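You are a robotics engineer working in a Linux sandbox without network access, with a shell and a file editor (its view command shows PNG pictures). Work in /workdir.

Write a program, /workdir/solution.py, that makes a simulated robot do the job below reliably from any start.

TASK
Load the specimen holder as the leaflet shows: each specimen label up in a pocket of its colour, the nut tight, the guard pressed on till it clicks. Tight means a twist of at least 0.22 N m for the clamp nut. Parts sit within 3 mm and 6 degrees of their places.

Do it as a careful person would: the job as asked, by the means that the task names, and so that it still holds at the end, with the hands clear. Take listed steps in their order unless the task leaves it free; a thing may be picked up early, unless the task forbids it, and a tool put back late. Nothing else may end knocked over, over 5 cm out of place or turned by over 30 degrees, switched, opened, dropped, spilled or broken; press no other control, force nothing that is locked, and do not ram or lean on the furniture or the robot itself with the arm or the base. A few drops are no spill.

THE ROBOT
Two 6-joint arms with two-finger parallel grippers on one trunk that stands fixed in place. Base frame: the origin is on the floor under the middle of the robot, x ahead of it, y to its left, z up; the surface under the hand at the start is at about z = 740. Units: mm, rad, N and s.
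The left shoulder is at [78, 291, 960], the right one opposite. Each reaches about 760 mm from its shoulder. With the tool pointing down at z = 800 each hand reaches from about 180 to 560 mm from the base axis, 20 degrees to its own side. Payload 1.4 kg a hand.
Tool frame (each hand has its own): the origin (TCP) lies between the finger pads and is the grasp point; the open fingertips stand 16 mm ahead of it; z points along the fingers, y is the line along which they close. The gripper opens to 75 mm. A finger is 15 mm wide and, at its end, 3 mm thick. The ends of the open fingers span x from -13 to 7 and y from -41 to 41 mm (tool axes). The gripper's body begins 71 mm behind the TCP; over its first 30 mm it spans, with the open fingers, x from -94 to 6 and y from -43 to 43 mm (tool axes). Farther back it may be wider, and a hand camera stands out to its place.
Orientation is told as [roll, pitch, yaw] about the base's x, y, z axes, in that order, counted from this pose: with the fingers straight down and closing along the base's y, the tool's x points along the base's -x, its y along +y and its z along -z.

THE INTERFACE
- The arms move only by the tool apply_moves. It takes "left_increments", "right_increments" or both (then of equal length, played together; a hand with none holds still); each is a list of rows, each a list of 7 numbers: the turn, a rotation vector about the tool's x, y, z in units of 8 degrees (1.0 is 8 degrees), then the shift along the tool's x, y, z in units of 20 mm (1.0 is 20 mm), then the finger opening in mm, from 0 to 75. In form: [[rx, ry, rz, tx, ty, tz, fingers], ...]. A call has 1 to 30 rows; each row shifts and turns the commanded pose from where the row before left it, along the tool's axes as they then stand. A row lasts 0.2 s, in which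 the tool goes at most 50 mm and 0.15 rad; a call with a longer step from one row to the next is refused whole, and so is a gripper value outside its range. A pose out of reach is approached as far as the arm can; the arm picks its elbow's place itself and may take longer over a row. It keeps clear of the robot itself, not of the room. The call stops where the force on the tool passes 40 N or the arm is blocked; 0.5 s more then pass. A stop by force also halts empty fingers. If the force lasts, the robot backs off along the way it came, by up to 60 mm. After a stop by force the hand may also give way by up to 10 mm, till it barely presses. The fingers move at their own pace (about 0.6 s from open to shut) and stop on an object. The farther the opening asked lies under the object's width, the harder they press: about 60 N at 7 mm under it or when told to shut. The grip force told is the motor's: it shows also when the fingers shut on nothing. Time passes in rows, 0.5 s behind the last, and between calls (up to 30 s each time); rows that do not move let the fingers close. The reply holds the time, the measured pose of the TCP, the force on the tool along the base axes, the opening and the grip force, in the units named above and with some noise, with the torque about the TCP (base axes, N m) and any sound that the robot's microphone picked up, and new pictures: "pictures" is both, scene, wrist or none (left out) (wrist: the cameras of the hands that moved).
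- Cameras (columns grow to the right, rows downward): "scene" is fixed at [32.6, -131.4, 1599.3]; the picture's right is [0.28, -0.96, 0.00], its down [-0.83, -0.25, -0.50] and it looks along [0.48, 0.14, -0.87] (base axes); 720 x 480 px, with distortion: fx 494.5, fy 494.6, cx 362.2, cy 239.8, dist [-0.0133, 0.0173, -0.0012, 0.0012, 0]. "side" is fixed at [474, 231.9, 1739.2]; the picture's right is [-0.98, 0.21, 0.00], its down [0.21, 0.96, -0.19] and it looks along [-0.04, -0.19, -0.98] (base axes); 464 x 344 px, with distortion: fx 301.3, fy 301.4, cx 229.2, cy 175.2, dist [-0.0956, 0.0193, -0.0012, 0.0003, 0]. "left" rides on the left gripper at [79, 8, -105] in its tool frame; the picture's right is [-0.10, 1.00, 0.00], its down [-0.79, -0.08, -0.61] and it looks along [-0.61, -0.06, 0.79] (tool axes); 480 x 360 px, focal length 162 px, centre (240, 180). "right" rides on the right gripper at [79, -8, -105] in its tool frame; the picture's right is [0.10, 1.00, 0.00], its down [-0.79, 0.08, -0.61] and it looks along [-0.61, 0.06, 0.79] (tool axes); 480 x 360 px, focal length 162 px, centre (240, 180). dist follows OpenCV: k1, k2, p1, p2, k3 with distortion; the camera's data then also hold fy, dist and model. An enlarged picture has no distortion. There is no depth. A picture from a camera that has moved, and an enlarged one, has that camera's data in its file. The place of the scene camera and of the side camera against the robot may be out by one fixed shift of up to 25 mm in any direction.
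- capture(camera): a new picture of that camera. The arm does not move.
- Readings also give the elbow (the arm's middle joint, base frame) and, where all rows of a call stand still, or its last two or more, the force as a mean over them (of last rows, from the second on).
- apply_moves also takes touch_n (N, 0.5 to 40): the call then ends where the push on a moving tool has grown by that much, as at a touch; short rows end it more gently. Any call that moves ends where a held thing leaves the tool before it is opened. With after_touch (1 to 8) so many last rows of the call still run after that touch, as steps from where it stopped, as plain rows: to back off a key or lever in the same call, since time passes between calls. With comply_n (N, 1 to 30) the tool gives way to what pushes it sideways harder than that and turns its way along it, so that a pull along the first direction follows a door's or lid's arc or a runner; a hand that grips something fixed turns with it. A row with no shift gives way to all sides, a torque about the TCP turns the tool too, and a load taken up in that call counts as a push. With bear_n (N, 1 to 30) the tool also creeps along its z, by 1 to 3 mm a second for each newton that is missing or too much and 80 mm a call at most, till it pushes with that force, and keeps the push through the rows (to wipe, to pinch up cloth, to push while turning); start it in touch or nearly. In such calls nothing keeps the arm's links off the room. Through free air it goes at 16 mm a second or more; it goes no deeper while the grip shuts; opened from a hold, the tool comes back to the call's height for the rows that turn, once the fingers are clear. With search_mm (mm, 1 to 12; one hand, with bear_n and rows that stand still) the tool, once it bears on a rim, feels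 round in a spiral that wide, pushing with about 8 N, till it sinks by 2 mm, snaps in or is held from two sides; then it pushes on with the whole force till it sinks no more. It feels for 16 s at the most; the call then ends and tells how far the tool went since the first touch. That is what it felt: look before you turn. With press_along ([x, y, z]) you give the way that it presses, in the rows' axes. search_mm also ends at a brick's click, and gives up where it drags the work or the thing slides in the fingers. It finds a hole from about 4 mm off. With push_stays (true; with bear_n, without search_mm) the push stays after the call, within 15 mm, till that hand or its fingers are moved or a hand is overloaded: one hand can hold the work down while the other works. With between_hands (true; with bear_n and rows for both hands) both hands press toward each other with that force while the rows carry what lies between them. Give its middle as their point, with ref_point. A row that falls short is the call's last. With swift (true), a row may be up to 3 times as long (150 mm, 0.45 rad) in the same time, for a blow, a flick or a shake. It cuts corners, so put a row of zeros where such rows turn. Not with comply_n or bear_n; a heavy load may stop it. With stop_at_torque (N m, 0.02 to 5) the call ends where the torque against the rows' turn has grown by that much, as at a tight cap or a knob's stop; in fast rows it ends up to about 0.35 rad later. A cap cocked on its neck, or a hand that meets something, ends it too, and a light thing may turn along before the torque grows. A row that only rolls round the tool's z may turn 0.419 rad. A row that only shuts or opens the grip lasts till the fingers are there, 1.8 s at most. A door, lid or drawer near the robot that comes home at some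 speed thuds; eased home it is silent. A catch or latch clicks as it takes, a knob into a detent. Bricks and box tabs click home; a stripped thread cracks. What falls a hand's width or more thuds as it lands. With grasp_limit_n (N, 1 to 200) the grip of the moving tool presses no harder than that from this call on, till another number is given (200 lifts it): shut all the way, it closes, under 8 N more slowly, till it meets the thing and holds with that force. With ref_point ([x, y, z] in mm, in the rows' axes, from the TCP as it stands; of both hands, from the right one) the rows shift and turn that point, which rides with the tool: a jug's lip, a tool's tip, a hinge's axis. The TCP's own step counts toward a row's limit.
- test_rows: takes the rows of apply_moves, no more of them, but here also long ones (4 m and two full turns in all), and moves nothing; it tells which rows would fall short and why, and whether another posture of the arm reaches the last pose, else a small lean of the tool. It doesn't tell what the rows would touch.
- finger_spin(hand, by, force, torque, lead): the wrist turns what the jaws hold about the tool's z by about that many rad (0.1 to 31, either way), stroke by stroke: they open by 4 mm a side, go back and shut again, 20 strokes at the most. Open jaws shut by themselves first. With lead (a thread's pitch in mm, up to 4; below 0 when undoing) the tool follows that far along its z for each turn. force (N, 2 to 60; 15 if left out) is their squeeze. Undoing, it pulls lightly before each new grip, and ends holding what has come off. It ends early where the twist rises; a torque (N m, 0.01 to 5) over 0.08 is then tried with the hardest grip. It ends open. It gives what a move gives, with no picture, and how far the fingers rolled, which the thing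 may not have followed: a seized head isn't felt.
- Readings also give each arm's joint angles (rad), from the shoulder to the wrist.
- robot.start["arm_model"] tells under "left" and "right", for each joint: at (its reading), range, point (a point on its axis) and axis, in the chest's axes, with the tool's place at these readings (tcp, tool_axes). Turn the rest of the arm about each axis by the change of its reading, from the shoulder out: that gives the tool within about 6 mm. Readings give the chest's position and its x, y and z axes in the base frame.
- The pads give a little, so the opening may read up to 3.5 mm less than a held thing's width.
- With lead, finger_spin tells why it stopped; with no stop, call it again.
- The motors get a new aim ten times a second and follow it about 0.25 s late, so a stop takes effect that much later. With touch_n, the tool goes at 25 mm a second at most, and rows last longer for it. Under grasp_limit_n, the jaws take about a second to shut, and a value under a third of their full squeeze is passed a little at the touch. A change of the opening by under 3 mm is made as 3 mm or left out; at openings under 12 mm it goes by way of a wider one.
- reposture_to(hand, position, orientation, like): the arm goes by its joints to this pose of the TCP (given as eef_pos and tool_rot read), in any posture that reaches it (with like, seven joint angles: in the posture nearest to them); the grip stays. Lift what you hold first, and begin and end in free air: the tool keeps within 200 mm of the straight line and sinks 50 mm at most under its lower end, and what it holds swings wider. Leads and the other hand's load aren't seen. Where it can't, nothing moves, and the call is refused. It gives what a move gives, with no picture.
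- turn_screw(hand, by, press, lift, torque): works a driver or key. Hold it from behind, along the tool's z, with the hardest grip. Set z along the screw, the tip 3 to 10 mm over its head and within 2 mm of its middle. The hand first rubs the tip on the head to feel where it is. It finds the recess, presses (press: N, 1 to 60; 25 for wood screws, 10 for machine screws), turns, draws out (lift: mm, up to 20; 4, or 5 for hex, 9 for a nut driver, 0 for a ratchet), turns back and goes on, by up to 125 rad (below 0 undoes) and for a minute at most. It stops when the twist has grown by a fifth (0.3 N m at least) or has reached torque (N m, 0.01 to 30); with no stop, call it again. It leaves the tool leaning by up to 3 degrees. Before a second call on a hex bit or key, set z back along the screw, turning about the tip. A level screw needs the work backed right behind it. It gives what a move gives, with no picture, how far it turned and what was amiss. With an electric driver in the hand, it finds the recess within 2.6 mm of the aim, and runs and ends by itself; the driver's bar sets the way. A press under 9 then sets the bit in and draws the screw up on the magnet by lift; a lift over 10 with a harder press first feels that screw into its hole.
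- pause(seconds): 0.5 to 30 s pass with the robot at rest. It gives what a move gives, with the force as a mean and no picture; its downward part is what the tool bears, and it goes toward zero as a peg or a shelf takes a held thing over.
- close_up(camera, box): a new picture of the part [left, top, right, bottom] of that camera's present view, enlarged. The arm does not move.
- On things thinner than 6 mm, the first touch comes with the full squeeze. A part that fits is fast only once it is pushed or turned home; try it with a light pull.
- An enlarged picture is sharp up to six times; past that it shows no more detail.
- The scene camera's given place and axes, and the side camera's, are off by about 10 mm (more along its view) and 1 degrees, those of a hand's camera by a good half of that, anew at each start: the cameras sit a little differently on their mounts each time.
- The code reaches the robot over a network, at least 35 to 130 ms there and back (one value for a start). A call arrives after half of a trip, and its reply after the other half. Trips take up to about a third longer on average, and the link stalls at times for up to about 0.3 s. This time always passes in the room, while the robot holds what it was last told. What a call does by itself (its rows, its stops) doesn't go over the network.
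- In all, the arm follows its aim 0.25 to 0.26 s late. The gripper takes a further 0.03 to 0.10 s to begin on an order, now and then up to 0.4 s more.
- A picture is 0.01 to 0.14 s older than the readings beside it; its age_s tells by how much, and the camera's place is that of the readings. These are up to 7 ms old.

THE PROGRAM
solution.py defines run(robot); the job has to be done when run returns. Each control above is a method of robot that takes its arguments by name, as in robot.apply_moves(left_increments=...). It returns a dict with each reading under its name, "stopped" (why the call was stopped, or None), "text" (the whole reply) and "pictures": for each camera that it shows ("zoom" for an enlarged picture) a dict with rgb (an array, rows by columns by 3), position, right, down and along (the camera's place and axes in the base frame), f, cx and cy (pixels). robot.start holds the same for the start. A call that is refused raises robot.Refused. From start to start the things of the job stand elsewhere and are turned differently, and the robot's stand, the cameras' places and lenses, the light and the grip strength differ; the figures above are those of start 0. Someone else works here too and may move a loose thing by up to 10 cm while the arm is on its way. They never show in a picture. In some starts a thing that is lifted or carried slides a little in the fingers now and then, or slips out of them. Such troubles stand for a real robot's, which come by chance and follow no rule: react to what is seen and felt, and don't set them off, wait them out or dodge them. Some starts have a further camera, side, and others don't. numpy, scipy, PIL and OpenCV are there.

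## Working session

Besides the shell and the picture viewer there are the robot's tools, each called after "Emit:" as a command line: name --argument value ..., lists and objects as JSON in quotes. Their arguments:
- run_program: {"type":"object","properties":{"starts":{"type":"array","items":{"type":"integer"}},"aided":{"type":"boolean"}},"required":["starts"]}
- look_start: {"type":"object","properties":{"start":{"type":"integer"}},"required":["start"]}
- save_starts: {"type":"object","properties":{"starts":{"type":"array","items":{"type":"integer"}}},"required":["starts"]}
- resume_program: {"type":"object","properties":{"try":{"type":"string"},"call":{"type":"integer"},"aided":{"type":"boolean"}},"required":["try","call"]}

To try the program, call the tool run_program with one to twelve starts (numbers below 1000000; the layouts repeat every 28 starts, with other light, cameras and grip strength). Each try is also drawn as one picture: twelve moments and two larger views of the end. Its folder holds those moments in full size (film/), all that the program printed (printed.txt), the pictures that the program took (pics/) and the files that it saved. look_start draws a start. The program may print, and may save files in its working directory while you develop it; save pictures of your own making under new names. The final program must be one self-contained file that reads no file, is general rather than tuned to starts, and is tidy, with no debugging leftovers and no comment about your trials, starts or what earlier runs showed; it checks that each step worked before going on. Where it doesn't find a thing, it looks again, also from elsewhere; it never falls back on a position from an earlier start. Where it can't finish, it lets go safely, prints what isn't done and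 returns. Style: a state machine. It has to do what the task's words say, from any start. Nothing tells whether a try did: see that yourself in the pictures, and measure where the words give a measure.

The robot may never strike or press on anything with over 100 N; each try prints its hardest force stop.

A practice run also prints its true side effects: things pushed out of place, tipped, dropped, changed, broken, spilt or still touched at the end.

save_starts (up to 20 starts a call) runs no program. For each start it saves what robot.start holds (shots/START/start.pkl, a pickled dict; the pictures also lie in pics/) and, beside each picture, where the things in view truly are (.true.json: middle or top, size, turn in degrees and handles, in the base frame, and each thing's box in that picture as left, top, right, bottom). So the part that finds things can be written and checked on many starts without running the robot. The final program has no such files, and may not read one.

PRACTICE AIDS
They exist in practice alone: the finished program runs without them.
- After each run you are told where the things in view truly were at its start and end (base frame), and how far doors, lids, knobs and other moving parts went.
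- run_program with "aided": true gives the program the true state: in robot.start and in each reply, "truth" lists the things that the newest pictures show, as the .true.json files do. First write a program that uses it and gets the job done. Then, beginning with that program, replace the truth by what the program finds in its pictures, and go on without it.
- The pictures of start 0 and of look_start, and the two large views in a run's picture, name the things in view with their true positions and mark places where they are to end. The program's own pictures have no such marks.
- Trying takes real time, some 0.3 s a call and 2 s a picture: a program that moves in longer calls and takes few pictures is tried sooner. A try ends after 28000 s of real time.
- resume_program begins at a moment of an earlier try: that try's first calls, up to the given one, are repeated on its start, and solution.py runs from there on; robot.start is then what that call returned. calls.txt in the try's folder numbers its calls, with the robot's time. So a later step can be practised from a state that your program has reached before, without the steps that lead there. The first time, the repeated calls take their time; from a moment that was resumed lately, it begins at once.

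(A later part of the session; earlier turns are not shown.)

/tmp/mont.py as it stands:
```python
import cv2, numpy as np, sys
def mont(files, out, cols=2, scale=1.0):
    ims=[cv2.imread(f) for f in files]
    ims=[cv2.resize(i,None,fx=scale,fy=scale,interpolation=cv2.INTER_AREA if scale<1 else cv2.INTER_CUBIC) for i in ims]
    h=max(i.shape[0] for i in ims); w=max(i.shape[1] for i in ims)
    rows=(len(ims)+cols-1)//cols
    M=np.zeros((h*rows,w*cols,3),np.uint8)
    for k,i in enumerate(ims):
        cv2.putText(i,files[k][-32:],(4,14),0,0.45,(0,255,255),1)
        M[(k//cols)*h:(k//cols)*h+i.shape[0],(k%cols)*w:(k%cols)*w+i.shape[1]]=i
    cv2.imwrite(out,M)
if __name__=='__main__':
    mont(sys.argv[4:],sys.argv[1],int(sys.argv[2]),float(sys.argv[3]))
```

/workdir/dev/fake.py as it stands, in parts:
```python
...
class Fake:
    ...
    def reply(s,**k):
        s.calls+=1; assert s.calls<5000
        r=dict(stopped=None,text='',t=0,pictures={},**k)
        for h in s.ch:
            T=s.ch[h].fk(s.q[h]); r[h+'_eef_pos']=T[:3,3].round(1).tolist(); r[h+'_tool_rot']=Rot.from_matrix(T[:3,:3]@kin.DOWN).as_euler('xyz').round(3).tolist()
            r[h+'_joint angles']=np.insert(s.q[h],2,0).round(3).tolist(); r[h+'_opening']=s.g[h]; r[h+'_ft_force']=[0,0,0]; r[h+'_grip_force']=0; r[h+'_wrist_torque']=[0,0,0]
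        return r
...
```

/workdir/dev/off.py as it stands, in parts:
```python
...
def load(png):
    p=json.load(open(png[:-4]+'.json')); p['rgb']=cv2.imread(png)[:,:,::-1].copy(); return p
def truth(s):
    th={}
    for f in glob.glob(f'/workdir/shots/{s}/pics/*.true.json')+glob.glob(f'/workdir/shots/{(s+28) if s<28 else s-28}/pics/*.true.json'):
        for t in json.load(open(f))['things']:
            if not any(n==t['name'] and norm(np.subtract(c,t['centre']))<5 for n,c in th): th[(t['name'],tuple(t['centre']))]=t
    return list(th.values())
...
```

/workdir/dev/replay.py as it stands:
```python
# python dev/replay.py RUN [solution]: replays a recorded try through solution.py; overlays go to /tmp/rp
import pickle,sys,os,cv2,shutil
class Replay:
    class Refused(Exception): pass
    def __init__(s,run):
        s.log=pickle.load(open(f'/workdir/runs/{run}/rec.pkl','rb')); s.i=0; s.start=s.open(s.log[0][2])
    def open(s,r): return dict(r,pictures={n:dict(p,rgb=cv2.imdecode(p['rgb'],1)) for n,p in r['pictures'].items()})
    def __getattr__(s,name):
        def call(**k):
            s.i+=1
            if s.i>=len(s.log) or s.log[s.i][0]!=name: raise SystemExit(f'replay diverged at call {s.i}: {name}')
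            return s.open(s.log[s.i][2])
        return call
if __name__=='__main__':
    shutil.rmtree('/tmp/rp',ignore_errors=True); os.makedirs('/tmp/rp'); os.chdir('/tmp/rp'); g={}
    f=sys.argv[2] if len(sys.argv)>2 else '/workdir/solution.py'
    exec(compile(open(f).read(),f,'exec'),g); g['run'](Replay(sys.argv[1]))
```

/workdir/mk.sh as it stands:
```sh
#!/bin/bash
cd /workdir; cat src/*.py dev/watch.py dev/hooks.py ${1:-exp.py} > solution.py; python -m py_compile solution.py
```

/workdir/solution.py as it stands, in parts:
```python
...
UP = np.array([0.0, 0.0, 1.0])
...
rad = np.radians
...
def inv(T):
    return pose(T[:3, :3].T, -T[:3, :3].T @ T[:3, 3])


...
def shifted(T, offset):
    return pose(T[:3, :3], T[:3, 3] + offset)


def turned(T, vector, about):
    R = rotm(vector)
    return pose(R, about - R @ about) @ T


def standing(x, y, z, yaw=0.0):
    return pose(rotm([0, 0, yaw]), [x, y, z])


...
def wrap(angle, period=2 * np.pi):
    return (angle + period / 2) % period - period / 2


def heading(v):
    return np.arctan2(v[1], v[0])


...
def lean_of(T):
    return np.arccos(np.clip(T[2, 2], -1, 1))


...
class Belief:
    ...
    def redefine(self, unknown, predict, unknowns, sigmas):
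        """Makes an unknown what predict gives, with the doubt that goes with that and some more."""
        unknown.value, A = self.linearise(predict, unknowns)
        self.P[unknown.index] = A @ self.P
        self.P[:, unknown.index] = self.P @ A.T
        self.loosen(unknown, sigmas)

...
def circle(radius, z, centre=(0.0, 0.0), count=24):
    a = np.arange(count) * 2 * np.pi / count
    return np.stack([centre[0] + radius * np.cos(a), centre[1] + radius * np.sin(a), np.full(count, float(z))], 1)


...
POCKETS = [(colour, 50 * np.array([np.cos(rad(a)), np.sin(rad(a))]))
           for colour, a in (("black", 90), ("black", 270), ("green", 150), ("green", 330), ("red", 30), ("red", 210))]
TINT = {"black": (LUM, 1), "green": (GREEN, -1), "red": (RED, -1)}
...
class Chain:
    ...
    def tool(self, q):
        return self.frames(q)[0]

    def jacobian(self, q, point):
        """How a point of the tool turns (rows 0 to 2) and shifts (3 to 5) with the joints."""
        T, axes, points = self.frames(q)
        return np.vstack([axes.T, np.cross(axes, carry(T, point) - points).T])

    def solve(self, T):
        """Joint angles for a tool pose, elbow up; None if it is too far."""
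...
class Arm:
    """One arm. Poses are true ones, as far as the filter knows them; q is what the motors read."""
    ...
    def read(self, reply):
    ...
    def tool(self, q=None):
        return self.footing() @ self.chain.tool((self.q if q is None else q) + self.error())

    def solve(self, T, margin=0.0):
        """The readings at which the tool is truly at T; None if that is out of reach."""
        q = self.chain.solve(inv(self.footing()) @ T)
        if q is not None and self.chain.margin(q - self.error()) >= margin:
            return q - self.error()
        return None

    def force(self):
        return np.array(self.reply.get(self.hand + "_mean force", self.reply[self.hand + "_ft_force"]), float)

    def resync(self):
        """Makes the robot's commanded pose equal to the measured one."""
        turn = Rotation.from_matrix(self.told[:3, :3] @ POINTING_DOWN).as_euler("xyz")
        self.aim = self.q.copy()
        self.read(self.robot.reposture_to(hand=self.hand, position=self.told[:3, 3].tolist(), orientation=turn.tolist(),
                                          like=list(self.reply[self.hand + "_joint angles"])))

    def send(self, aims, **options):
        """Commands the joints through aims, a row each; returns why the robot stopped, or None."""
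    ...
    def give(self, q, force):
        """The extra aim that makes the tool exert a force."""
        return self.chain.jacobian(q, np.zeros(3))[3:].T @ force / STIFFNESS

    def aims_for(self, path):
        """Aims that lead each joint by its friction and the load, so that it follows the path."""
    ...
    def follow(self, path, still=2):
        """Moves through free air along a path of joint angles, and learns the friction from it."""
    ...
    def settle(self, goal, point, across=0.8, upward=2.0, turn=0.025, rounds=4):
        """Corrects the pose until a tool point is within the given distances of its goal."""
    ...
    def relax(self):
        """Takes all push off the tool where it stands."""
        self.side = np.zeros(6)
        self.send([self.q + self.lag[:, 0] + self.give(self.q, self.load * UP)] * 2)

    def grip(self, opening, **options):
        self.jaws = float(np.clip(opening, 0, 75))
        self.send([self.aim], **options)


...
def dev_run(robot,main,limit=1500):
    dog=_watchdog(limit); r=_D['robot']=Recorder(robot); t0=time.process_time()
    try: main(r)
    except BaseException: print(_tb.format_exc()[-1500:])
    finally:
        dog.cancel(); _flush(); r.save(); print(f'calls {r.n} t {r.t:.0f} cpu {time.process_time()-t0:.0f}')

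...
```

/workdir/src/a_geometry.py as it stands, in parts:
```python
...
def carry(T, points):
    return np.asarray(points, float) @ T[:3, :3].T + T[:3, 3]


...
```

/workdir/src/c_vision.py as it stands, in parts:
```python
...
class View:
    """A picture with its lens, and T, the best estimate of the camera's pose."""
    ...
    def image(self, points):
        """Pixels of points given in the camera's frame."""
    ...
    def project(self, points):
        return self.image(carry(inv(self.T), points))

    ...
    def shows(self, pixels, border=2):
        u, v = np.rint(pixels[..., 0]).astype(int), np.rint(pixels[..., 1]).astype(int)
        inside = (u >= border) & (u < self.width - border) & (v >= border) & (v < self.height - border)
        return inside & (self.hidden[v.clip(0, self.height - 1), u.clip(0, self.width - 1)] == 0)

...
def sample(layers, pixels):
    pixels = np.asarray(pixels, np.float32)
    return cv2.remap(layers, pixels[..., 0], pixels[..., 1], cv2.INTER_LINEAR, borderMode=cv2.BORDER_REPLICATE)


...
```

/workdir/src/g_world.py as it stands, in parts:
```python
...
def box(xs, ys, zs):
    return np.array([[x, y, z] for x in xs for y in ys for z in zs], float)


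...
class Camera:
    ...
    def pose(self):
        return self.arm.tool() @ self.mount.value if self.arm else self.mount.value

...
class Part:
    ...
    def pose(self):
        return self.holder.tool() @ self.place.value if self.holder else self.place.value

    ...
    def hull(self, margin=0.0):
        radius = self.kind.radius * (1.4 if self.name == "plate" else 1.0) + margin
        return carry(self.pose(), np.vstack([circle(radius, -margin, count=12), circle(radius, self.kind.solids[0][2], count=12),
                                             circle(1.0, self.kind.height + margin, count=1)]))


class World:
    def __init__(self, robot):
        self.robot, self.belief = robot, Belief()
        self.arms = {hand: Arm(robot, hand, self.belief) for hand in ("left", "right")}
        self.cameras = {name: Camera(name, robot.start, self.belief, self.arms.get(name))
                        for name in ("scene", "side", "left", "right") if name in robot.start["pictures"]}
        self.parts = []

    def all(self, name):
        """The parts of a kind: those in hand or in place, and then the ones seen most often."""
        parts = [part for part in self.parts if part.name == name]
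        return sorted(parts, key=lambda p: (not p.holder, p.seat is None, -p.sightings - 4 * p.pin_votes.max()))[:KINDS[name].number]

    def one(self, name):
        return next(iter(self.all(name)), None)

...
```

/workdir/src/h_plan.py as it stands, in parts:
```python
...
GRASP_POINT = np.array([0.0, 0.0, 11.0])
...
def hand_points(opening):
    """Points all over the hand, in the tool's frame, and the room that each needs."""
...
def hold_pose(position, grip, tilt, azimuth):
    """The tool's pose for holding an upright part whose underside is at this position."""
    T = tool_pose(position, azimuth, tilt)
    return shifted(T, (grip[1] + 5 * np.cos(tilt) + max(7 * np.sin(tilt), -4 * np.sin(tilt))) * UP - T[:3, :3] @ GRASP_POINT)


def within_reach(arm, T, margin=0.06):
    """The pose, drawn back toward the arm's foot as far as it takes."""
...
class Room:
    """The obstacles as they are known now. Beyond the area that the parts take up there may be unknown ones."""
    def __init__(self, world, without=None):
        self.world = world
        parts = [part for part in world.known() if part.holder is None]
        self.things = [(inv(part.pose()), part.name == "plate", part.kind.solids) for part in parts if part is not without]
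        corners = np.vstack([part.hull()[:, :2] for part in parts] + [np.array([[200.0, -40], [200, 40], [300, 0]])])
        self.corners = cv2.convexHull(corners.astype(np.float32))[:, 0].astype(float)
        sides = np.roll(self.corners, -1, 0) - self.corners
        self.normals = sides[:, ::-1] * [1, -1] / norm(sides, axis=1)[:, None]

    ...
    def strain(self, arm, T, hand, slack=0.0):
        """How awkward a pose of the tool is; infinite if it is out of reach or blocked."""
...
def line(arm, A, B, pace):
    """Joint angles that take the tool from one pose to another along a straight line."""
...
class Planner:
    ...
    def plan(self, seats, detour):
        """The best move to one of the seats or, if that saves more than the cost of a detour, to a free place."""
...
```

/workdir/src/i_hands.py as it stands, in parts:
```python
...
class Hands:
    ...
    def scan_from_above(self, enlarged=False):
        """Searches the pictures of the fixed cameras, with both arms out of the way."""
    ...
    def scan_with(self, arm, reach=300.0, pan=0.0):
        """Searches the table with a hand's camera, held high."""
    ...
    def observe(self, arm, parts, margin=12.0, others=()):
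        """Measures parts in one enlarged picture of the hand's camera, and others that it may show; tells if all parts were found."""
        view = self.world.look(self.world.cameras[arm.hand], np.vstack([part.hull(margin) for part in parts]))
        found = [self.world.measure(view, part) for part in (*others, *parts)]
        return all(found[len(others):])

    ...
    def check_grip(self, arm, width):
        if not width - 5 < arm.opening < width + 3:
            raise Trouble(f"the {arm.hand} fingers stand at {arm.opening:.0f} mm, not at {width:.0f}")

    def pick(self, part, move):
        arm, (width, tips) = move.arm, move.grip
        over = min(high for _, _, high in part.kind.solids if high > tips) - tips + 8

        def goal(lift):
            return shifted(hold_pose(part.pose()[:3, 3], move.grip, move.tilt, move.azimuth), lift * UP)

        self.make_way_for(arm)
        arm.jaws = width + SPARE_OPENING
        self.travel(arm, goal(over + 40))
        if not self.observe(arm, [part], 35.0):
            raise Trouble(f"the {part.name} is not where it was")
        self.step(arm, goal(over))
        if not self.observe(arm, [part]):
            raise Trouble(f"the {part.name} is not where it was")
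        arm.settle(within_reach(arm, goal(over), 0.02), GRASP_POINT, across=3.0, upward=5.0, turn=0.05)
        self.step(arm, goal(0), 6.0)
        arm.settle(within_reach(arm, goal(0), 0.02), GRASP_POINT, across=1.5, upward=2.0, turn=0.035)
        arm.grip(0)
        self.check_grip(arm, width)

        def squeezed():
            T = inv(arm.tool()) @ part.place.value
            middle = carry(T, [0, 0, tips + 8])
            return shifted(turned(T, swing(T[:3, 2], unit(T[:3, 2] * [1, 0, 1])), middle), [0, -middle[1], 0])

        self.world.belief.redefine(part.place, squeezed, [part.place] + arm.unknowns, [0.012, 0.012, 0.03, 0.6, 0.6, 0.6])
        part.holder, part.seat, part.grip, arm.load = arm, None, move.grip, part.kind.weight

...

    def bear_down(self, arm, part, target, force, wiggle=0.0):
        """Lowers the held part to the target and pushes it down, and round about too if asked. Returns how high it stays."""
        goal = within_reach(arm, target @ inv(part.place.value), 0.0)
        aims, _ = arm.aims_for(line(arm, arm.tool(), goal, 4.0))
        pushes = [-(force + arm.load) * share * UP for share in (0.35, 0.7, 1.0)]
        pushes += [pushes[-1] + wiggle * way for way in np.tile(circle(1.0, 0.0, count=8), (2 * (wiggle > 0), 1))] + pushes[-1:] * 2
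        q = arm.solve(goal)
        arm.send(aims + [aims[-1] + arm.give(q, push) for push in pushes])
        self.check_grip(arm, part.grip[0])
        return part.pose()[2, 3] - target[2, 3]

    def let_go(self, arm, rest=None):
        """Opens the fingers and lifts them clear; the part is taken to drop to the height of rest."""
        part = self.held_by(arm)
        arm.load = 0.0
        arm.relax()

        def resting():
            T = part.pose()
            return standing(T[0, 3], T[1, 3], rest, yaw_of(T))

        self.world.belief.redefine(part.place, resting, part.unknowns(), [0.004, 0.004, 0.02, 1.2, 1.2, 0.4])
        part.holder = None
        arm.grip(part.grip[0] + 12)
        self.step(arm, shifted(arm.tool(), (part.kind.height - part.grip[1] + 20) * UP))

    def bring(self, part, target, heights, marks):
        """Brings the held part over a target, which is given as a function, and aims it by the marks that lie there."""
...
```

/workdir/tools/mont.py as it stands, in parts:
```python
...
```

View /tmp/m1.png

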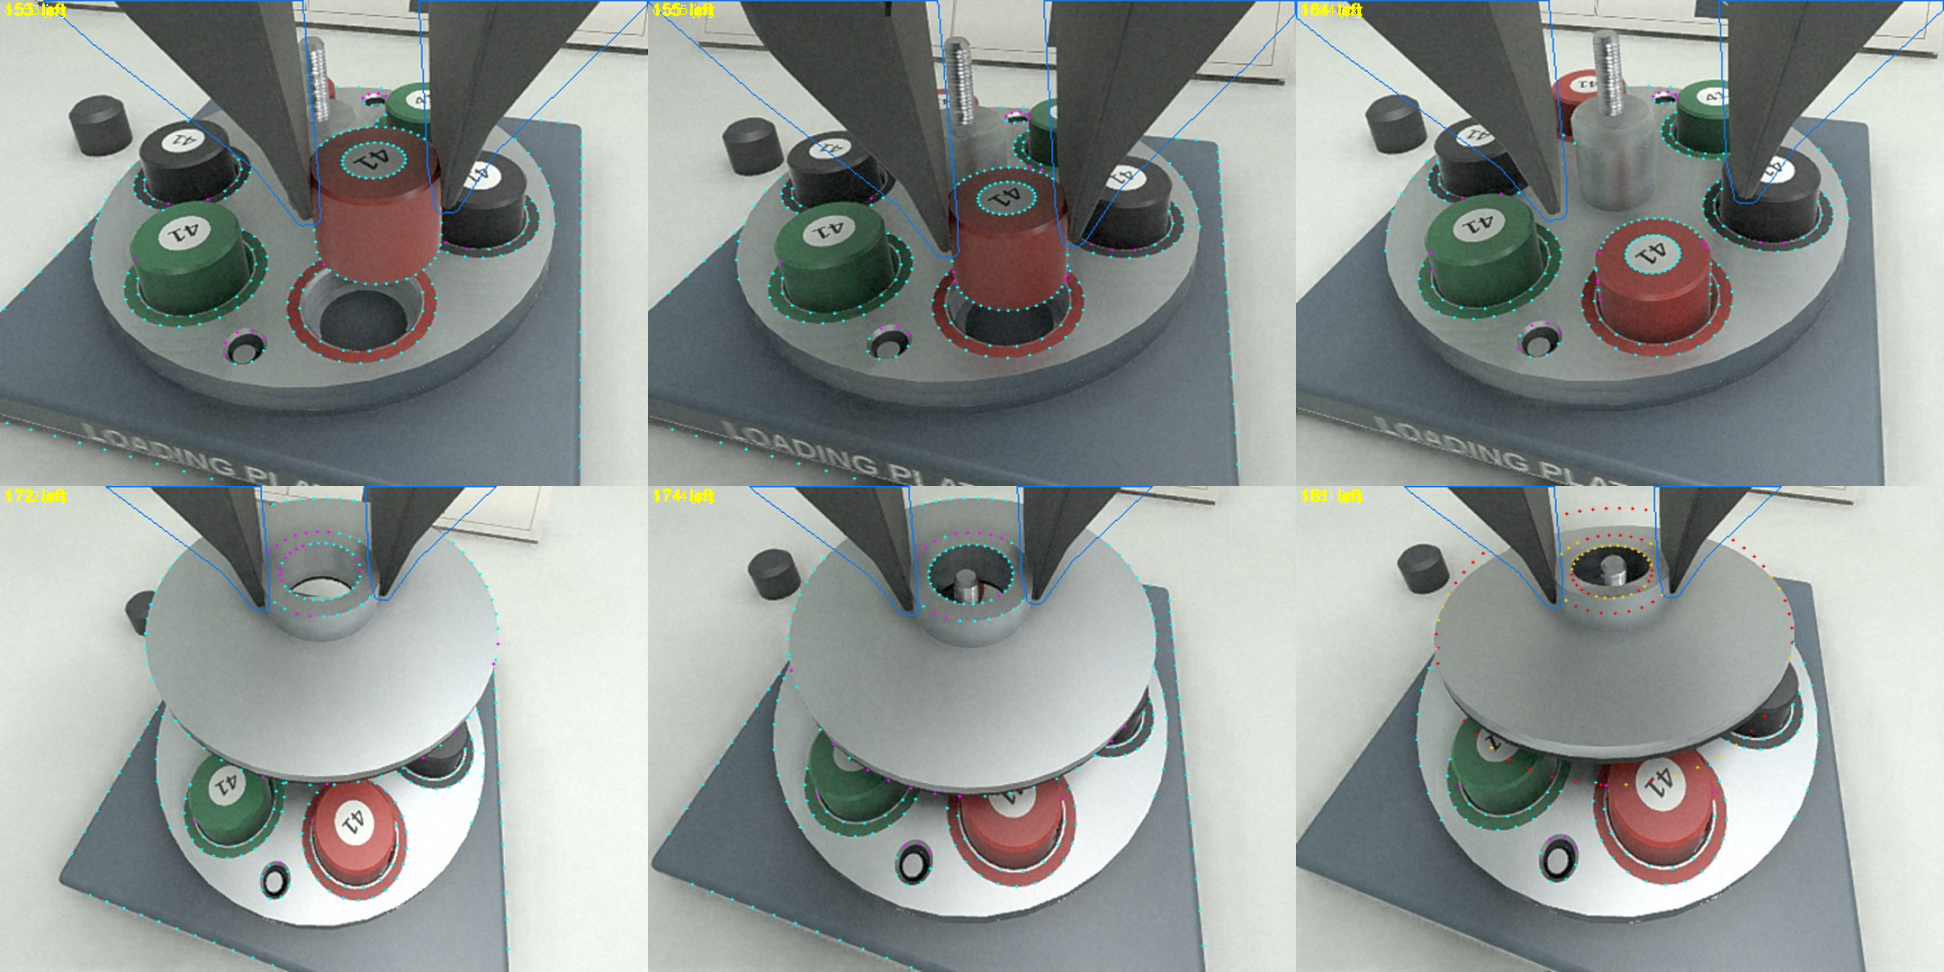

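```bash
cd /workdir/runs/013_start1 && python ../../tools/mont.py /tmp/m1.png 3 0.7 o020.jpg o026.jpg o028.jpg o040.jpg o042.jpg o044.jpg; cd /workdir; OMP_NUM_THREADS=1 OPENBLAS_NUM_THREADS=1 timeout 550 python dev/plan_eval.py | grep -E "NONE|>|^(0|16|17|18) "
```

```text
0 disL55/13 blaR15/2 blaL40/8 greR30/5 greL30/3 redL30/3 redR35/6 preL40/6 nutR25/4 guaR30/4 (6s)
3 dis:NONE(751) blaR20/3 blaR35/9 greL40/6 greR30/10 redR25/3 redR35/10 preL50/10 nutR30/3 guaR30/4 (12s)
4 disL25/3 blaL30/4 blaR30/5 greR35/4 greL35/9 redR25/2 red>R15/16 redL40/9 preL25/3 nutR35/5 guaL30/3 (9s)
8 dis:NONE(760) blaR20/2 blaR35/7 greR35/6 greL30/4 redR20/3 redR35/9 preL40/6 nutR40/6 guaR30/3 (9s)
10 disL60s/20 blaR15/1 blaR25/4 greR25/4 greR25/4 redR15/1 redR25/4 pre>L20/8 preR20/1 nutR25/3 guaR20/4 (9s)
16 disL65s/27 blaR35/5 blaL50/11 greL35/5 greR35/6 redR25/3 redR55/22 preL45/8 nutR35/4 guaR35/5 (9s)
17 disL50/12 blaR20/3 blaL35/6 greL35/5 greR35/6 redL25/2 redR35/8 preL30/4 nutR30/4 gua:NONE(710) (5s)
18 disL25/2 blaL30/4 blaR25/3 greL20/2 greR40/9 redR20/2 redR40/11 preL25/3 nutL30/3 gua:NONE(679) (9s)
```

View /tmp/m1.png

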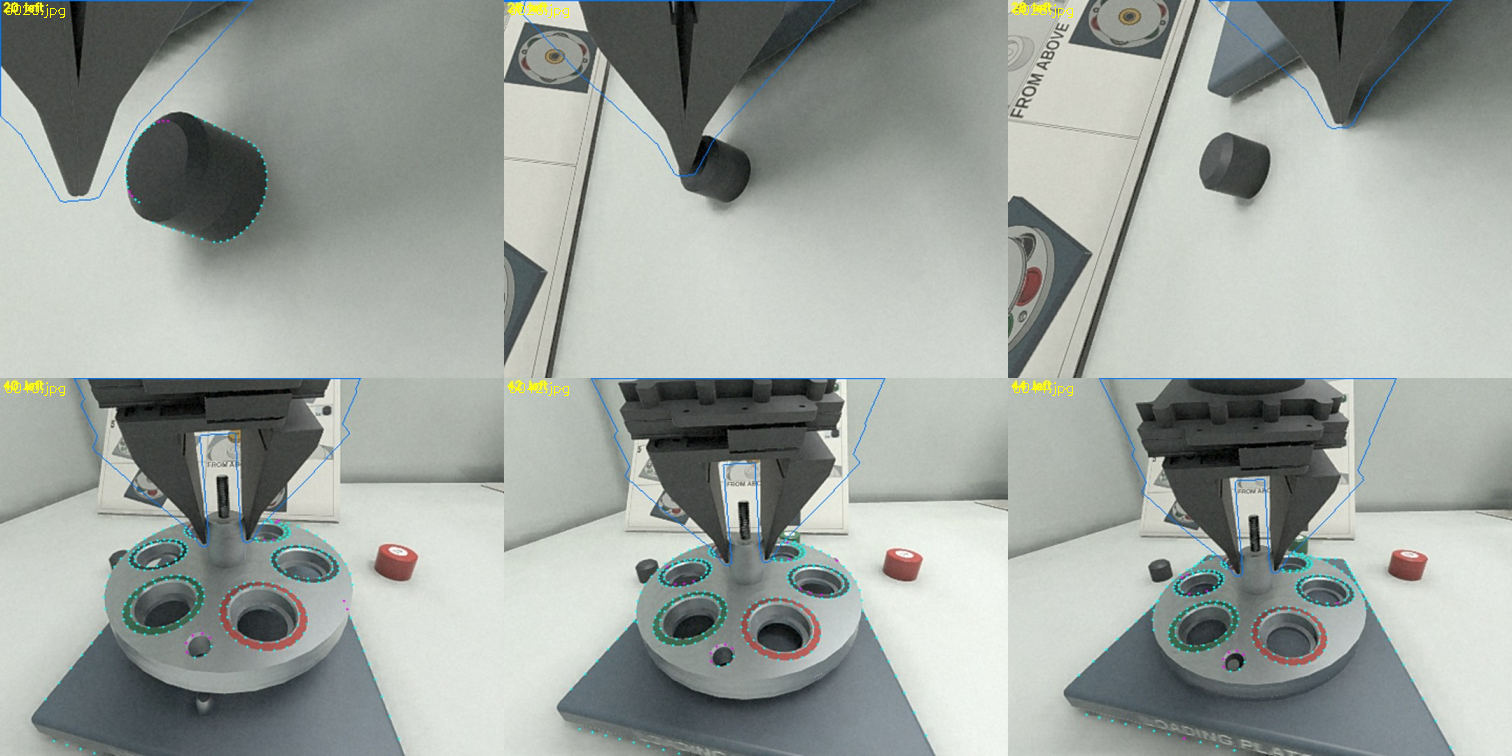

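```bash
cd /workdir
python - <<'E'
p='src/i_hands.py'; s=open(p).read()
i=s.index("    def bear_down("); j=s.index("    def let_go(")
s=s[:i]+'''    def bear_down(self, arm, part, target, force=0.0, circling=0.0):
        """Leads the held part to the target, round about it if asked, and adds a push. Returns how high the part stays."""
        goal = within_reach(arm, target @ inv(part.place.value), 0.0)
        path = line(arm, arm.tool(), goal, 3.0)
        if circling:
            spiral = np.linspace(0.25, 1, 24)[:, None] * circling * np.tile(circle(1.0, 0.0, count=8), (3, 1))
            path = [arm.solve(within_reach(arm, shifted(goal, offset), 0.0)) for offset in spiral] + path[-1:]
        aims, _ = arm.aims_for(path)
        push = arm.give(path[-1], -force * UP)
        arm.send(aims + [aims[-1] + share * push for share in ((0.35, 0.7, 1, 1, 1) if force else (1, 1))])
        self.check_grip(arm, part.grip[0])
        return part.pose()[2, 3] - target[2, 3]

    def enter(self, part, target, entry):
        """Feels the held part in, with a light push, where it begins to mate: entry above the target."""
        inside = shifted(target, (entry - 6.5) * UP)
        return any(self.bear_down(part.holder, part, inside, circling=radius) < 3.5 for radius in (0.0, 2.0, 3.5))

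'''+s[j:]
open(p,'w').write(s)
p='src/h_plan.py'; s=open(p).read()
s=s.replace("corners = np.vstack([part.hull()[:, :2] for part in parts] + [np.array([[200.0, -40], [200, 40], [300, 0]])])","corners = np.vstack([part.hull()[:, :2] for part in parts] + world.cleared)")
open(p,'w').write(s)
p='src/g_world.py'; s=open(p).read()
s=s.replace("        self.parts = []\n","        self.parts, self.cleared = [], [np.array([[200.0, -40], [200, 40], [300, 0]])]\n")
open(p,'w').write(s)
p='src/i_hands.py'; s=open(p).read()
s=s.replace("        self.check_grip(arm, width)\n\n","        self.check_grip(arm, width)\n        self.world.cleared.append(part.hull()[:, :2])\n\n")
open(p,'w').write(s)
E
cat > exp.py <<'E'
def main(robot):
    w=World(robot); h=Hands(w)
    for a in w.arms.values(): a.resync()
    h.scan_from_above()
    for a in w.arms.values(): h.scan_with(a)
    plate,disc=w.one('plate'),w.one('disc')
    def put(part,target,high,entry,marks,force):
        m=Planner(w,part).plan([target()],99); h.pick(part,m)
        for k in range(3):
            turn=h.bring(part,target,(high,entry+4),marks)
            if h.enter(part,target()@turn,entry): break
        h.bear_down(m.arm,part,target()@turn,force)
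        part.seat=1; h.let_go(m.arm,target()[2,3]); h.observe(m.arm,[part,marks[0]])
    put(disc,lambda: plate.pose()@standing(0,0,16.5,plate.pin_votes.argmax()*np.pi/2),35,10,[plate],5)
    for c in TINT:
        for p,(k,xy) in zip(w.all(c),[x for x in POCKETS if x[0]==c]):
            put(p,lambda: disc.pose()@standing(*xy,3),40,9,[disc,plate],4)
    pp=w.one('pressure plate')
    put(pp,lambda: disc.pose()@standing(0,0,27),55,15,[disc,plate],3)
    nut=w.one('nut'); target=lambda: disc.pose()@standing(0,0,68)
    m=Planner(w,nut).plan([target()],99); h.pick(nut,m); a=m.arm
    room=Room(w); hand=hand_points(53); b=heading(target()[:3,3]-a.chain.points[0])
    az=[x for x in b+rad(np.arange(70,-71,-5)) if room.strain(a,hold_pose(target()[:3,3]-20*UP,m.grip,m.tilt,x),hand)<14]
    print('range',np.degrees([az[0]-b,az[-1]-b]))
    def best_turn(arm,part,T):
        now=heading((T@inv(part.place.value))[:3,1])-np.pi/2; return standing(0,0,0,az[0]-now)
    h.best_turn=best_turn
    turn=h.bring(nut,target,(20,4),[pp,disc,plate]); del h.best_turn
    h.enter(nut,target()@turn,0); h.bear_down(a,nut,shifted(target()@turn,-8*UP),3); h.observe(a,[nut,pp],others=[disc])
    for k in range(45):
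        T=a.tool(); c=nut.pose()[:3,3]; z0=c[2]; az0=heading(T[:3,1])
        path=[a.solve(within_reach(a,turned(T,[0,0,x-az[0]],c),0)) for x in az]
        aims,_=a.aims_for(path); aims=[x+a.give(q,-2*UP) for x,q in zip(aims,path)]
        stop=a.send(aims+aims[-1:]*2,stop_at_torque=0.3); T2=a.tool()
        print(f"STROKE {k} z {z0-disc.pose()[2,3]:.1f}->{nut.pose()[2,3]-disc.pose()[2,3]:.1f} turned {np.degrees(wrap(heading(T2[:3,1])-az0)):.1f} of {np.degrees(az[-1]-az[0]):.0f} F {a.force()} M {a.reply[a.hand+'_wrist_torque']} off {nut.pose()[:2,3]-disc.pose()[:2,3]}")
        if stop: break
        a.load=0; a.relax(); z=nut.pose()[2,3]
        w.belief.redefine(nut.place,lambda: disc.pose()@standing(0,0,z-disc.pose()[2,3]),[disc.place],[.02,.02,.1,.5,.5,2.5]); nut.holder=None; nut.seat=1
        a.grip(55); c=nut.pose()[:3,3]
        a.follow([a.solve(within_reach(a,hold_pose(c,m.grip,m.tilt,x),0)) for x in az[::-1]])
        h.observe(a,[nut],25,others=[pp]); c=nut.pose()[:3,3]; print('   nut at',c-disc.pose()[:3,3],np.degrees(lean_of(nut.pose())).round(1))
        a.settle(hold_pose(c,m.grip,m.tilt,az[0]),GRASP_POINT,across=1.5); a.grip(0); h.check_grip(a,41)
        w.belief.redefine(nut.place,lambda: inv(a.tool())@nut.place.value,[nut.place]+a.unknowns,[.01,.01,.1,.5,.5,.5]); nut.holder=a
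    nut.seat=1; h.let_go(a,nut.pose()[2,3]); h.observe(a,[nut,pp]); print('nut',nut.pose()[:3,3]-disc.pose()[:3,3])
    g=w.one('guard'); m=Planner(w,g).plan([target()],99); h.pick(g,m); a=m.arm
    turn=h.bring(g,target,(20,4),[nut,pp,disc]); h.enter(g,target()@turn,0)
    for f in (4,8,14,20,28):
        h.bear_down(a,g,shifted(target()@turn,-8*UP),f); print(a.reply['text'][-150:], [k for k in a.reply if 'left' not in k and 'right' not in k])
    g.seat=1; h.let_go(a,g.pose()[2,3]); h.observe(a,[g,nut]); print('guard',g.pose()[:3,3]-disc.pose()[:3,3])
def run(robot): dev_run(robot,main,1500)
E
./mk.sh
```

```text
(no output)
```

Emit:
run_program --starts '[15]'

```text
start 15: the program ran to its end; ended at 305 s after 168 calls; force stops 0; side effects: sh mount is still touched; hc rectifier is still touched; picture: runs/014_start15/film.png
truly, at the start (base frame, mm): loading plate middle [451.0, 61.0, 753.0], turned -94.0 degrees; holder disc middle [506.0, 288.0, 774.0], turned 178.0 degrees; black specimen middle [430.0, -87.0, 752.0], turned 83.0 degrees; green specimen middle [411.0, -139.0, 752.0], turned -156.0 degrees; red specimen middle [479.0, -302.0, 752.0], turned 30.0 degrees; black specimen middle [457.0, -203.0, 752.0], turned -153.0 degrees; green specimen middle [379.0, -235.0, 752.0], turned -117.0 degrees; red specimen middle [263.0, -128.0, 752.0], turned 135.0 degrees; pressure plate middle [303.0, 244.0, 749.0], turned -175.0 degrees; clamp nut middle [308.0, -21.0, 747.0], turned 78.0 degrees; thread guard middle [287.0, 41.0, 750.0], turned -2.0 degrees; red plug middle [260.0, -353.0, 747.0], turned 90.0 degrees; black plug middle [364.0, -373.0, 747.0], turned 90.0 degrees; blue plug middle [416.0, -403.0, 747.0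], turned 90.0 degrees; yellow plug middle [312.0, -473.0, 747.0], turned 90.0 degrees; leaflet middle [728.0, 154.0, 873.0], turned -98.0 degrees
truly, at the end (base frame, mm): loading plate middle [451.0, 61.0, 753.0], turned -94.0 degrees; holder disc middle [451.0, 61.0, 791.0], turned 86.0 degrees; black specimen middle [455.0, 112.0, 772.0], turned 50.0 degrees; green specimen middle [493.0, 33.0, 772.0], turned -130.0 degrees; red specimen middle [480.0, -305.0, 752.0], turned 29.0 degrees; black specimen middle [448.0, 11.0, 772.0], turned -77.0 degrees; green specimen middle [409.0, 89.0, 772.0], turned -71.0 degrees; red specimen middle [496.0, 83.0, 772.0], turned -168.0 degrees; pressure plate middle [303.0, 244.0, 749.0], turned -175.0 degrees; clamp nut middle [308.0, -21.0, 747.0], turned 78.0 degrees; thread guard middle [287.0, 41.0, 750.0], turned -2.0 degrees; blue plug middle [416.0, -403.0, 747.0], turned 90.0 degrees; black plug middle [364.0, -373.0, 747.0], turned 90.0 degrees; rectifier middle [575.0, -435.0, 791.0], turned -90.0 degrees; red plug middle [260.0, -353.0, 747.0], turned 90.0 degrees; yellow plug middle [312.0, -473.0, 747.0], turned 90.0 degrees
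ost 1.9 final True t 252
  [138] red: sup 0.99 n 78 chi 2 moved [ 1.9  1.2 -0.5]
  [140] red: sup 1.00 n 78 chi 16 moved [-1.7 -0.8  0.8]
  [140] settle [-0.8  1.2  1.6] [-0.4 -0.2 -0.2]deg
  [141] settle [ 0.7 -0.6  0.6] [-0.3 -0.1 -0.1]deg
  opening 28.2 force 59.5
  [144] plate: sup 0.97 n 37 chi 7 moved [-1.4 -2.5 -0.9]
  [144] red(held): sup 0.97 n 62 chi 2 moved [1.2 0.  0.8]
  [144] disc: sup 0.97 n 179 chi 1 moved [-0.1  0.2 -0.1]
  [146] plate: sup 1.00 n 29 chi 10 moved [0.8 0.4 0.2]
  [146] red(held): sup 0.93 n 60 chi 0 moved [-0.1 -0.  -0. ]
  [146] disc: sup 0.99 n 162 chi 14 moved [0.5 0.6 0.2]
  [147] settle [1.1 3.2 1.5] [ 0.2 -0.   0.2]deg -> [-0.8  0.3  0.3] [-0.7  0.4  0.4]deg in 1
  [148] pressed: off [-0.1 -0.   0.3] lean 0.5 F [1.  0.1 2.5]
  [149] pressed: off [-0.8  0.9 -0.5] lean 0.1 F [-4.6  3.7  4.3]
  [153] red: sup 0.93 n 57 chi 1 moved [ 1.2 -0.5  0.4]
  [153] disc: sup 0.98 n 176 chi 2 moved [0.1 0.5 0.4]
PICK red [ 474.1 -303.6] right grip 30 tilt 15 az 350 cost 1.7 final True t 280
  [156] red: sup 0.99 n 78 chi 0 moved [-0.8  0.6 -0.4]
  [158] red: sup 1.00 n 78 chi 35 moved [-0.8 -3.1 -0.2]
  [162] settle [1.9 7.1 4. ] [ 0.2 -0.6  0.2]deg -> [1.6 5.6 2.8] [ 0.  -0.6  0.7]deg in 4
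  [167] settle [ 7.4  7.5 15.2] [ 0.9 -2.1  1.4]deg -> [ 8.8  8.1 11.8] [ 1.5 -2.1  1.4]deg in 4
Traceback (most recent call last):
  File "solution.py", line 1557, in dev_run
    try: main(r)
         ~~~~^^^
  File "solution.py", line 1592, in main
    put(p,lambda: disc.pose()@standing(*xy,3),40,9,[disc,plate],4)
    ~~~^^^^^^^^^^^^^^^^^^^^^^^^^^^^^^^^^^^^^^^^^^^^^^^^^^^^^^^^^^^
  File "solution.py", line 1583, in put
    m=Planner(w,part).plan([target()],99); h.pick(part,m)
                                           ~~~~~~^^^^^^^^
  File "solution.py", line 1523, in <lambda>
    old=getattr(cls,name); setattr(cls,name,lambda self,*a,**k: f(old,self,*a,**k))
                                                                ~^^^^^^^^^^^^^^^^^
  File "solution.py", line 1571, in _
    old(self,part,move); print(f"  opening {move.arm.opening} force {move.arm.reply[move.arm.hand+'_grip_force']}")
    ~~~^^^^^^^^^^^^^^^^
  File "solution.py", line 1405, in pick
    self.check_grip(arm, width)
    ~~~~~~~~~~~~~~~^^^^^^^^^^^^
  File "solution.py", line 1384, in check_grip
    raise Trouble(f"the {arm.hand} fingers stand at {arm.opening:.0f} mm, not at {width:.0f}")
<run_path>.Trouble: the right fingers stand at 0 mm, not at 30

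calls 168 t 305 cpu 22
```

```bash
cd /workdir/runs/014_start15 && python ../../tools/mont.py /tmp/m1.png 3 0.8 o005.jpg o156.jpg $(ls film/* | tail -1); ls film | tail -4; grep -n "PICK\|pressed" printed.txt | cut -c1-120
```

```text
08_182s.png
09_221s.png
10_261s.png
11_305s.png
3:PICK disc [500.7 290.7] left grip 26 tilt 10 az 40 cost 0.9 final True t 25
14:  [31] pressed: off [ 2.7 -2.4  7. ] lean 0.3 F [ 3.3 -2.9  4.1]
15:  [32] pressed: off [ 3.4 -2.7  7.1] lean 1.0 F [ 2.1 -2.2 -1.2]
16:  [33] pressed: off [ 6.4 -3.8  8.3] lean 1.4 F [ 3.6 -3.1 -2.2]
22:  [38] pressed: off [ 0.7 -0.7  3.6] lean 0.3 F [ 1.1 -0.1 -1.7]
23:  [39] pressed: off [ 1.3 -0.5 -0.2] lean 0.4 F [ 6.  -3.7 -4.5]
24:  [40] pressed: off [ 0.5 -0.   0.9] lean 0.2 F [-4.1  2.7  0.7]
27:PICK black [424.9 -87.7] left grip 30 tilt 20 az 310 cost 2.3 final True t 92
40:  [61] pressed: off [-0.5  1.   0.7] lean 0.3 F [0.2 0.1 2.5]
41:  [62] pressed: off [ 0.1  1.5 -0.2] lean 0.2 F [-2.7  1.1  5.3]
44:PICK black [ 452.4 -204.7] right grip 30 tilt 15 az 10 cost 1.5 final True t 126
57:  [82] pressed: off [ 0.9 -0.2  0.8] lean 0.2 F [-0.1  1.   2.7]
58:  [83] pressed: off [-0.5 -0.5 -0.5] lean 0.1 F [0.2 1.1 8.8]
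61:PICK green [ 374.3 -237.3] right grip 30 tilt 25 az 320 cost 3.9 final True t 162
74:  [103] pressed: off [1.3 1.2 5.9] lean 0.1 F [-0.9 -1.3  3.3]
75:  [104] pressed: off [0.5 1.1 0.1] lean 0.1 F [-5.7 -8.6  0.1]
76:  [105] pressed: off [-1.1  0.3  0. ] lean 0.2 F [4.7 5.8 4.9]
79:PICK green [ 405.9 -140.2] left grip 30 tilt 20 az 310 cost 2.3 final True t 203
92:  [130] pressed: off [ 1.8 -0.8  4.2] lean 0.3 F [-0.4 -0.1  2.8]
93:  [131] pressed: off [ 2.2 -0.7  2.1] lean 0.2 F [ 4.4 -3.4 -0.6]
94:  [132] pressed: off [ 0.9 -0.   0.2] lean 0.1 F [ 7.  -4.7  2.8]
97:PICK red [ 256.5 -128.6] left grip 30 tilt 15 az 300 cost 1.9 final True t 252
110:  [148] pressed: off [-0.1 -0.   0.3] lean 0.5 F [1.  0.1 2.5]
111:  [149] pressed: off [-0.8  0.9 -0.5] lean 0.1 F [-4.6  3.7  4.3]
114:PICK red [ 474.1 -303.6] right grip 30 tilt 15 az 350 cost 1.7 final True t 280
```

View /tmp/m1.png

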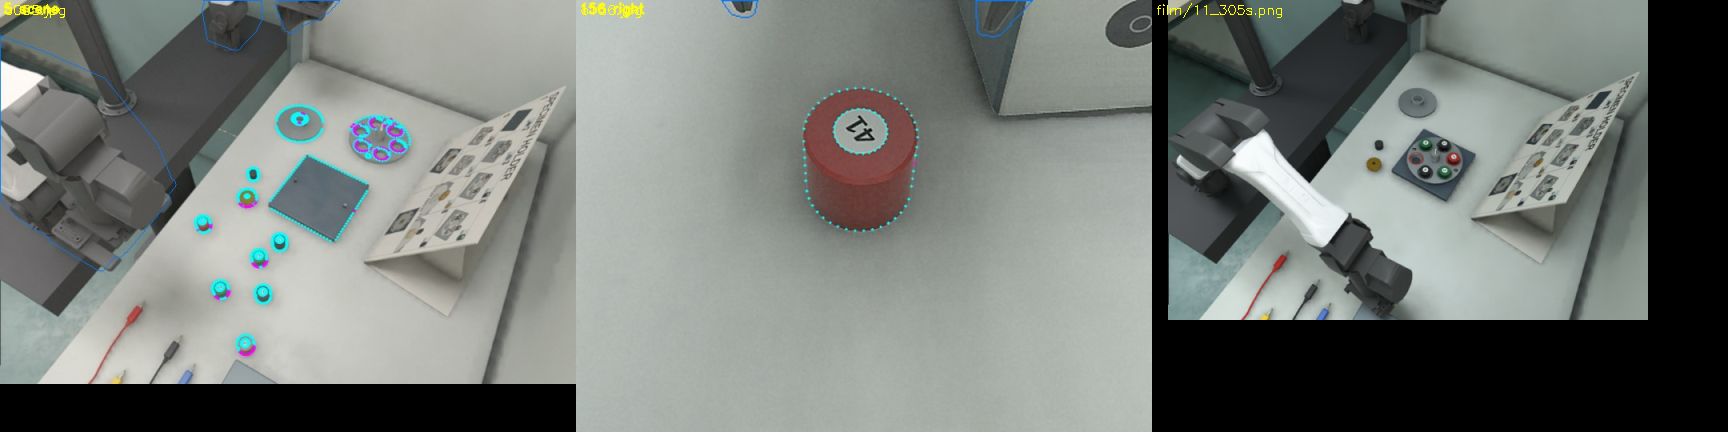

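```bash
cd /workdir && cat > /tmp/a.py <<'E'
exec(open('/workdir/dev/off.py').read())
R=[];Tb=[]
for s in list(range(20))+list(range(28,48)):
    th=truth(s%28); r=[t for t in th if t['name']=='rectifier']
    for cam in('scene','side','right'):
        v=View(load(f'shots/{s}/pics/000_{cam}.png')); sm=cv2.GaussianBlur(v.maps,(0,0),1.5)
        if r:
            T=standing(*r[0]['centre'][:2],843,rad(r[0]['yaw'])); P=carry(inv(v.T)@T,box(np.linspace(-55,55,8),np.linspace(-45,45,8),[0])); px=v.image(P); ok=v.shows(px)&(P[:,2]>50)
            if ok.sum()>30:
                c=sample(sm,px[ok][None])[0]; c=c[c[:,0]>0.45]
                if len(c)>15: R.append((s,cam,*np.median(c,0)))
        if cam!='right':
            P=np.vstack([circle(45,740,t['centre'][:2],8) for t in th if 'specimen' in t['name']]); px=v.project(P); c=sample(sm,px[v.shows(px)][None])[0]; c=c[c[:,0]>0.55]
            Tb.append(np.r_[np.percentile(c[:,0],[10,50]),np.percentile(c[:,3],[10,50,90])])
A=np.array([r[2:] for r in R]); print(len(A)); np.set_printoptions(precision=3)
print(np.percentile(A,[0,10,50,90,100],axis=0))
for r in sorted(R,key=lambda r:-r[5])[:14]: print(r[:2],np.array(r[2:]))
print(np.percentile(Tb,[0,10,50,90,100],axis=0))
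E
python /tmp/a.py
```

```text
68
[[ 0.543 -0.122 -0.035 -0.13 ]
 [ 0.571 -0.109 -0.005 -0.104]
 [ 0.647 -0.09   0.082 -0.084]
 [ 0.765 -0.015  0.103 -0.041]
 [ 1.292  0.002  0.116 -0.021]]
(8, 'scene') [ 0.562 -0.006 -0.004 -0.021]
(44, 'side') [ 0.543 -0.002 -0.009 -0.022]
(42, 'side') [ 0.585 -0.002 -0.009 -0.023]
(34, 'side') [ 0.635 -0.009 -0.002 -0.026]
(0, 'scene') [ 0.918 -0.004 -0.015 -0.031]
(45, 'side') [ 0.778 -0.014 -0.004 -0.034]
(7, 'scene') [ 0.703 -0.034  0.028 -0.038]
(11, 'side') [ 0.801 -0.025 -0.    -0.042]
(1, 'scene') [ 1.292  0.002 -0.035 -0.052]
(36, 'side') [ 0.674 -0.016 -0.007 -0.063]
(40, 'scene') [ 0.662 -0.063  0.055 -0.066]
(41, 'side') [ 0.565 -0.064  0.056 -0.068]
(16, 'scene') [ 0.66  -0.075  0.07  -0.071]
(8, 'side') [ 0.588 -0.073  0.066 -0.071]
[[ 0.589  0.904 -0.112 -0.044 -0.012]
 [ 0.699  0.925 -0.033 -0.016 -0.007]
 [ 0.807  1.012 -0.02  -0.008  0.002]
 [ 0.906  1.097 -0.009  0.002  0.013]
 [ 1.029  1.145 -0.002  0.006  0.023]]
```

```bash
cd /workdir && cat > dev/fric.py <<'E'
import sys,os,io,contextlib,pickle,numpy as np
sys.path.insert(0,'/workdir/dev'); from replay import Replay
out=[]
for run in sys.argv[1:]:
    g={}; f=f'/workdir/runs/{run}/solution.py'; exec(compile(open(f).read(),f,'exec'),g); g['_D']['save']=False; Arm=g['Arm']; old=Arm.follow
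    def follow(self,path,still=2):
        q0,a0,lag=self.q.copy(),self.aim.copy(),self.lag.copy(); old(self,path,still)
        if len(path): out.append(dict(run=run,hand=self.hand,n=self.robot.n,q0=q0,a0=a0,want=path[-1],q=self.q.copy(),aim=self.aim.copy(),side=self.side.copy(),lag=lag,load=self.load,give=self.give(self.q,np.array([0,0,1.])),path=np.array(path),J=self.chain.jacobian(self.q,np.array([0,0,20.]))))
    Arm.follow=follow; os.makedirs('/tmp/rp',exist_ok=True); os.chdir('/tmp/rp')
    with contextlib.redirect_stdout(io.StringIO()): g['run'](Replay(run))
pickle.dump(out,open('/tmp/fric.pkl','wb')); print(len(out))
E
python dev/fric.py 013_start1 014_start15; cat > /tmp/a.py <<'E'
import pickle,numpy as np
np.set_printoptions(precision=1,suppress=True,linewidth=200)
D=pickle.load(open('/tmp/fric.pkl','rb'))
for d in D:
    if d['run']=='014_start15' and d['hand']=='left' and 17<d['n']<62:
        print(d['n'],int(d['load']),'ask',np.rint(1e3*(d['want']-d['q0'])).astype(int),'err',np.rint(1e3*(d['q']-d['want'])).astype(int),'lead',np.rint(1e3*(d['aim']-d['q'])).astype(int),'xyz',d['J'][3:]@(d['q']-d['want']))
E
python /tmp/a.py
```

```text
175
19 0 ask [  7   6   0 -14   0  -3] err [-5 -5  0 10  0  0] lead [  7  24  17 -34  11 -12] xyz [-1.7  2.1  1.9]
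20 0 ask [  4  59  24 -83  -5  -9] err [-2 -7 12 -8  0  6] lead [  7  28   8 -20 -15 -19] xyz [-0.7  0.8  0.3]
21 0 ask [ 0  0  0  0 -9  0] err [ 0  0  0 -2  1 -2] lead [  7  28   8 -18 -16 -16] xyz [ 0.2  0.4 -0.2]
23 4 ask [  554   -24  -175   172  -167 -1033] err [  2  -6  21 -17  -1  -5] lead [  4   8 -47  29 -12 -11] xyz [-1.6  0.1 -2.5]
25 4 ask [ -1  32  11 -43  -4   6] err [-3 11 -9 16  2 -1] lead [ -4  -3  -7 -29 -14  18] xyz [-1.5  3.2 -2.7]
27 4 ask [  0   0 -10   0   0   0] err [ -1   4 -21  -2  -1   1] lead [ -3  -7 -21 -28 -13  17] xyz [ 5.9 -3.4  3.5]
28 4 ask [ 0  0 20  0  0 -6] err [  0   1 -11  -5  -3  -1] lead [ -3  -8   7 -23 -10 -10] xyz [ 3.9 -3.2  2.5]
29 4 ask [ 0  0  0 19  6  7] err [1 1 0 7 1 3] lead [-4 -9  7 16 14 15] xyz [-2.2  0.9 -0.5]
30 4 ask [  0   0   0  -7   0 -10] err [-1  0  0  5  0  1] lead [ -3  -9   7 -30  14 -12] xyz [-0.8  1.   0. ]
34 4 ask [  0 -34 -36  93   0  -1] err [-1 23 -6 -5  0  0] lead [ -4 -21   7 -25  12 -11] xyz [-0.2  0.4 -8.6]
36 4 ask [  1  -4  56 -73   1  -2] err [ 4  3 -4  0  1  2] lead [  2 -54   7 -29  13 -14] xyz [-0.4 -1.9 -0.5]
43 0 ask [  -1  -79 -131  210    0   -1] err [-4  0 14 -5 -1 -2] lead [ -2 -31 -28  25  -3 -10] xyz [-1.4  3.  -3.6]
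45 0 ask [ 251  215 -263 -136   38  277] err [  4 -11  -1  -3  -1   0] lead [  2  25  13 -22  13  17] xyz [ 0.1 -3.4  6.3]
47 0 ask [   2   57   79 -120    5    3] err [ 0  1 -7 -2  0 -1] lead [  2  22  19 -21  13  18] xyz [ 1.9 -2.   1.8]
49 0 ask [ 0  0  0 11  0  3] err [ 0  7 -1 15  1 -3] lead [ 2 14 20 11 11 20] xyz [-3.4  3.7 -4.3]
50 0 ask [  0   0 -14   0   0   3] err [ -1   3 -25   0   1   2] lead [ 3 11  7 10 11 17] xyz [ 5.5 -4.8  5.8]
51 0 ask [ 0  0 21  0  0  0] err [1 0 6 1 1 2] lead [ 2 11 17  9 10 14] xyz [-2.1  1.2 -2. ]
52 0 ask [  0  12  50 -79  -3  -4] err [ 1 -1 -8  8 -1  2] lead [  0  23  29 -34 -15 -12] xyz [-0.1 -1.3  2.5]
53 0 ask [ 0  4  0  0  0 -5] err [  1  -4  12 -10   0   6] lead [  0  26  17 -24 -15 -17] xyz [-0.7  0.  -0.9]
55 0 ask [-403 -412  498   84 -278 -965] err [ 5 10  5 -6  5  9] lead [ -2  14  19 -23 -19   6] xyz [-2.5 -0.4 -5.3]
57 0 ask [ -6  37  37 -79  -4 -12] err [ 0  0 -7  4  2 -4] lead [-12  14  27 -27 -21 -18] xyz [ 1.8 -0.6  1.5]
59 0 ask [0 5 0 0 0 0] err [-3 -5  6 -5  0 -1] lead [ -9  19  21 -23 -20 -17] xyz [0.5 1.  0.7]
60 0 ask [ 0  0  0  0 -4  4] err [-3  1  0  1 -5 -2] lead [ -6  18  21 -23 -15  11] xyz [ 0.   0.4 -0.2]
```

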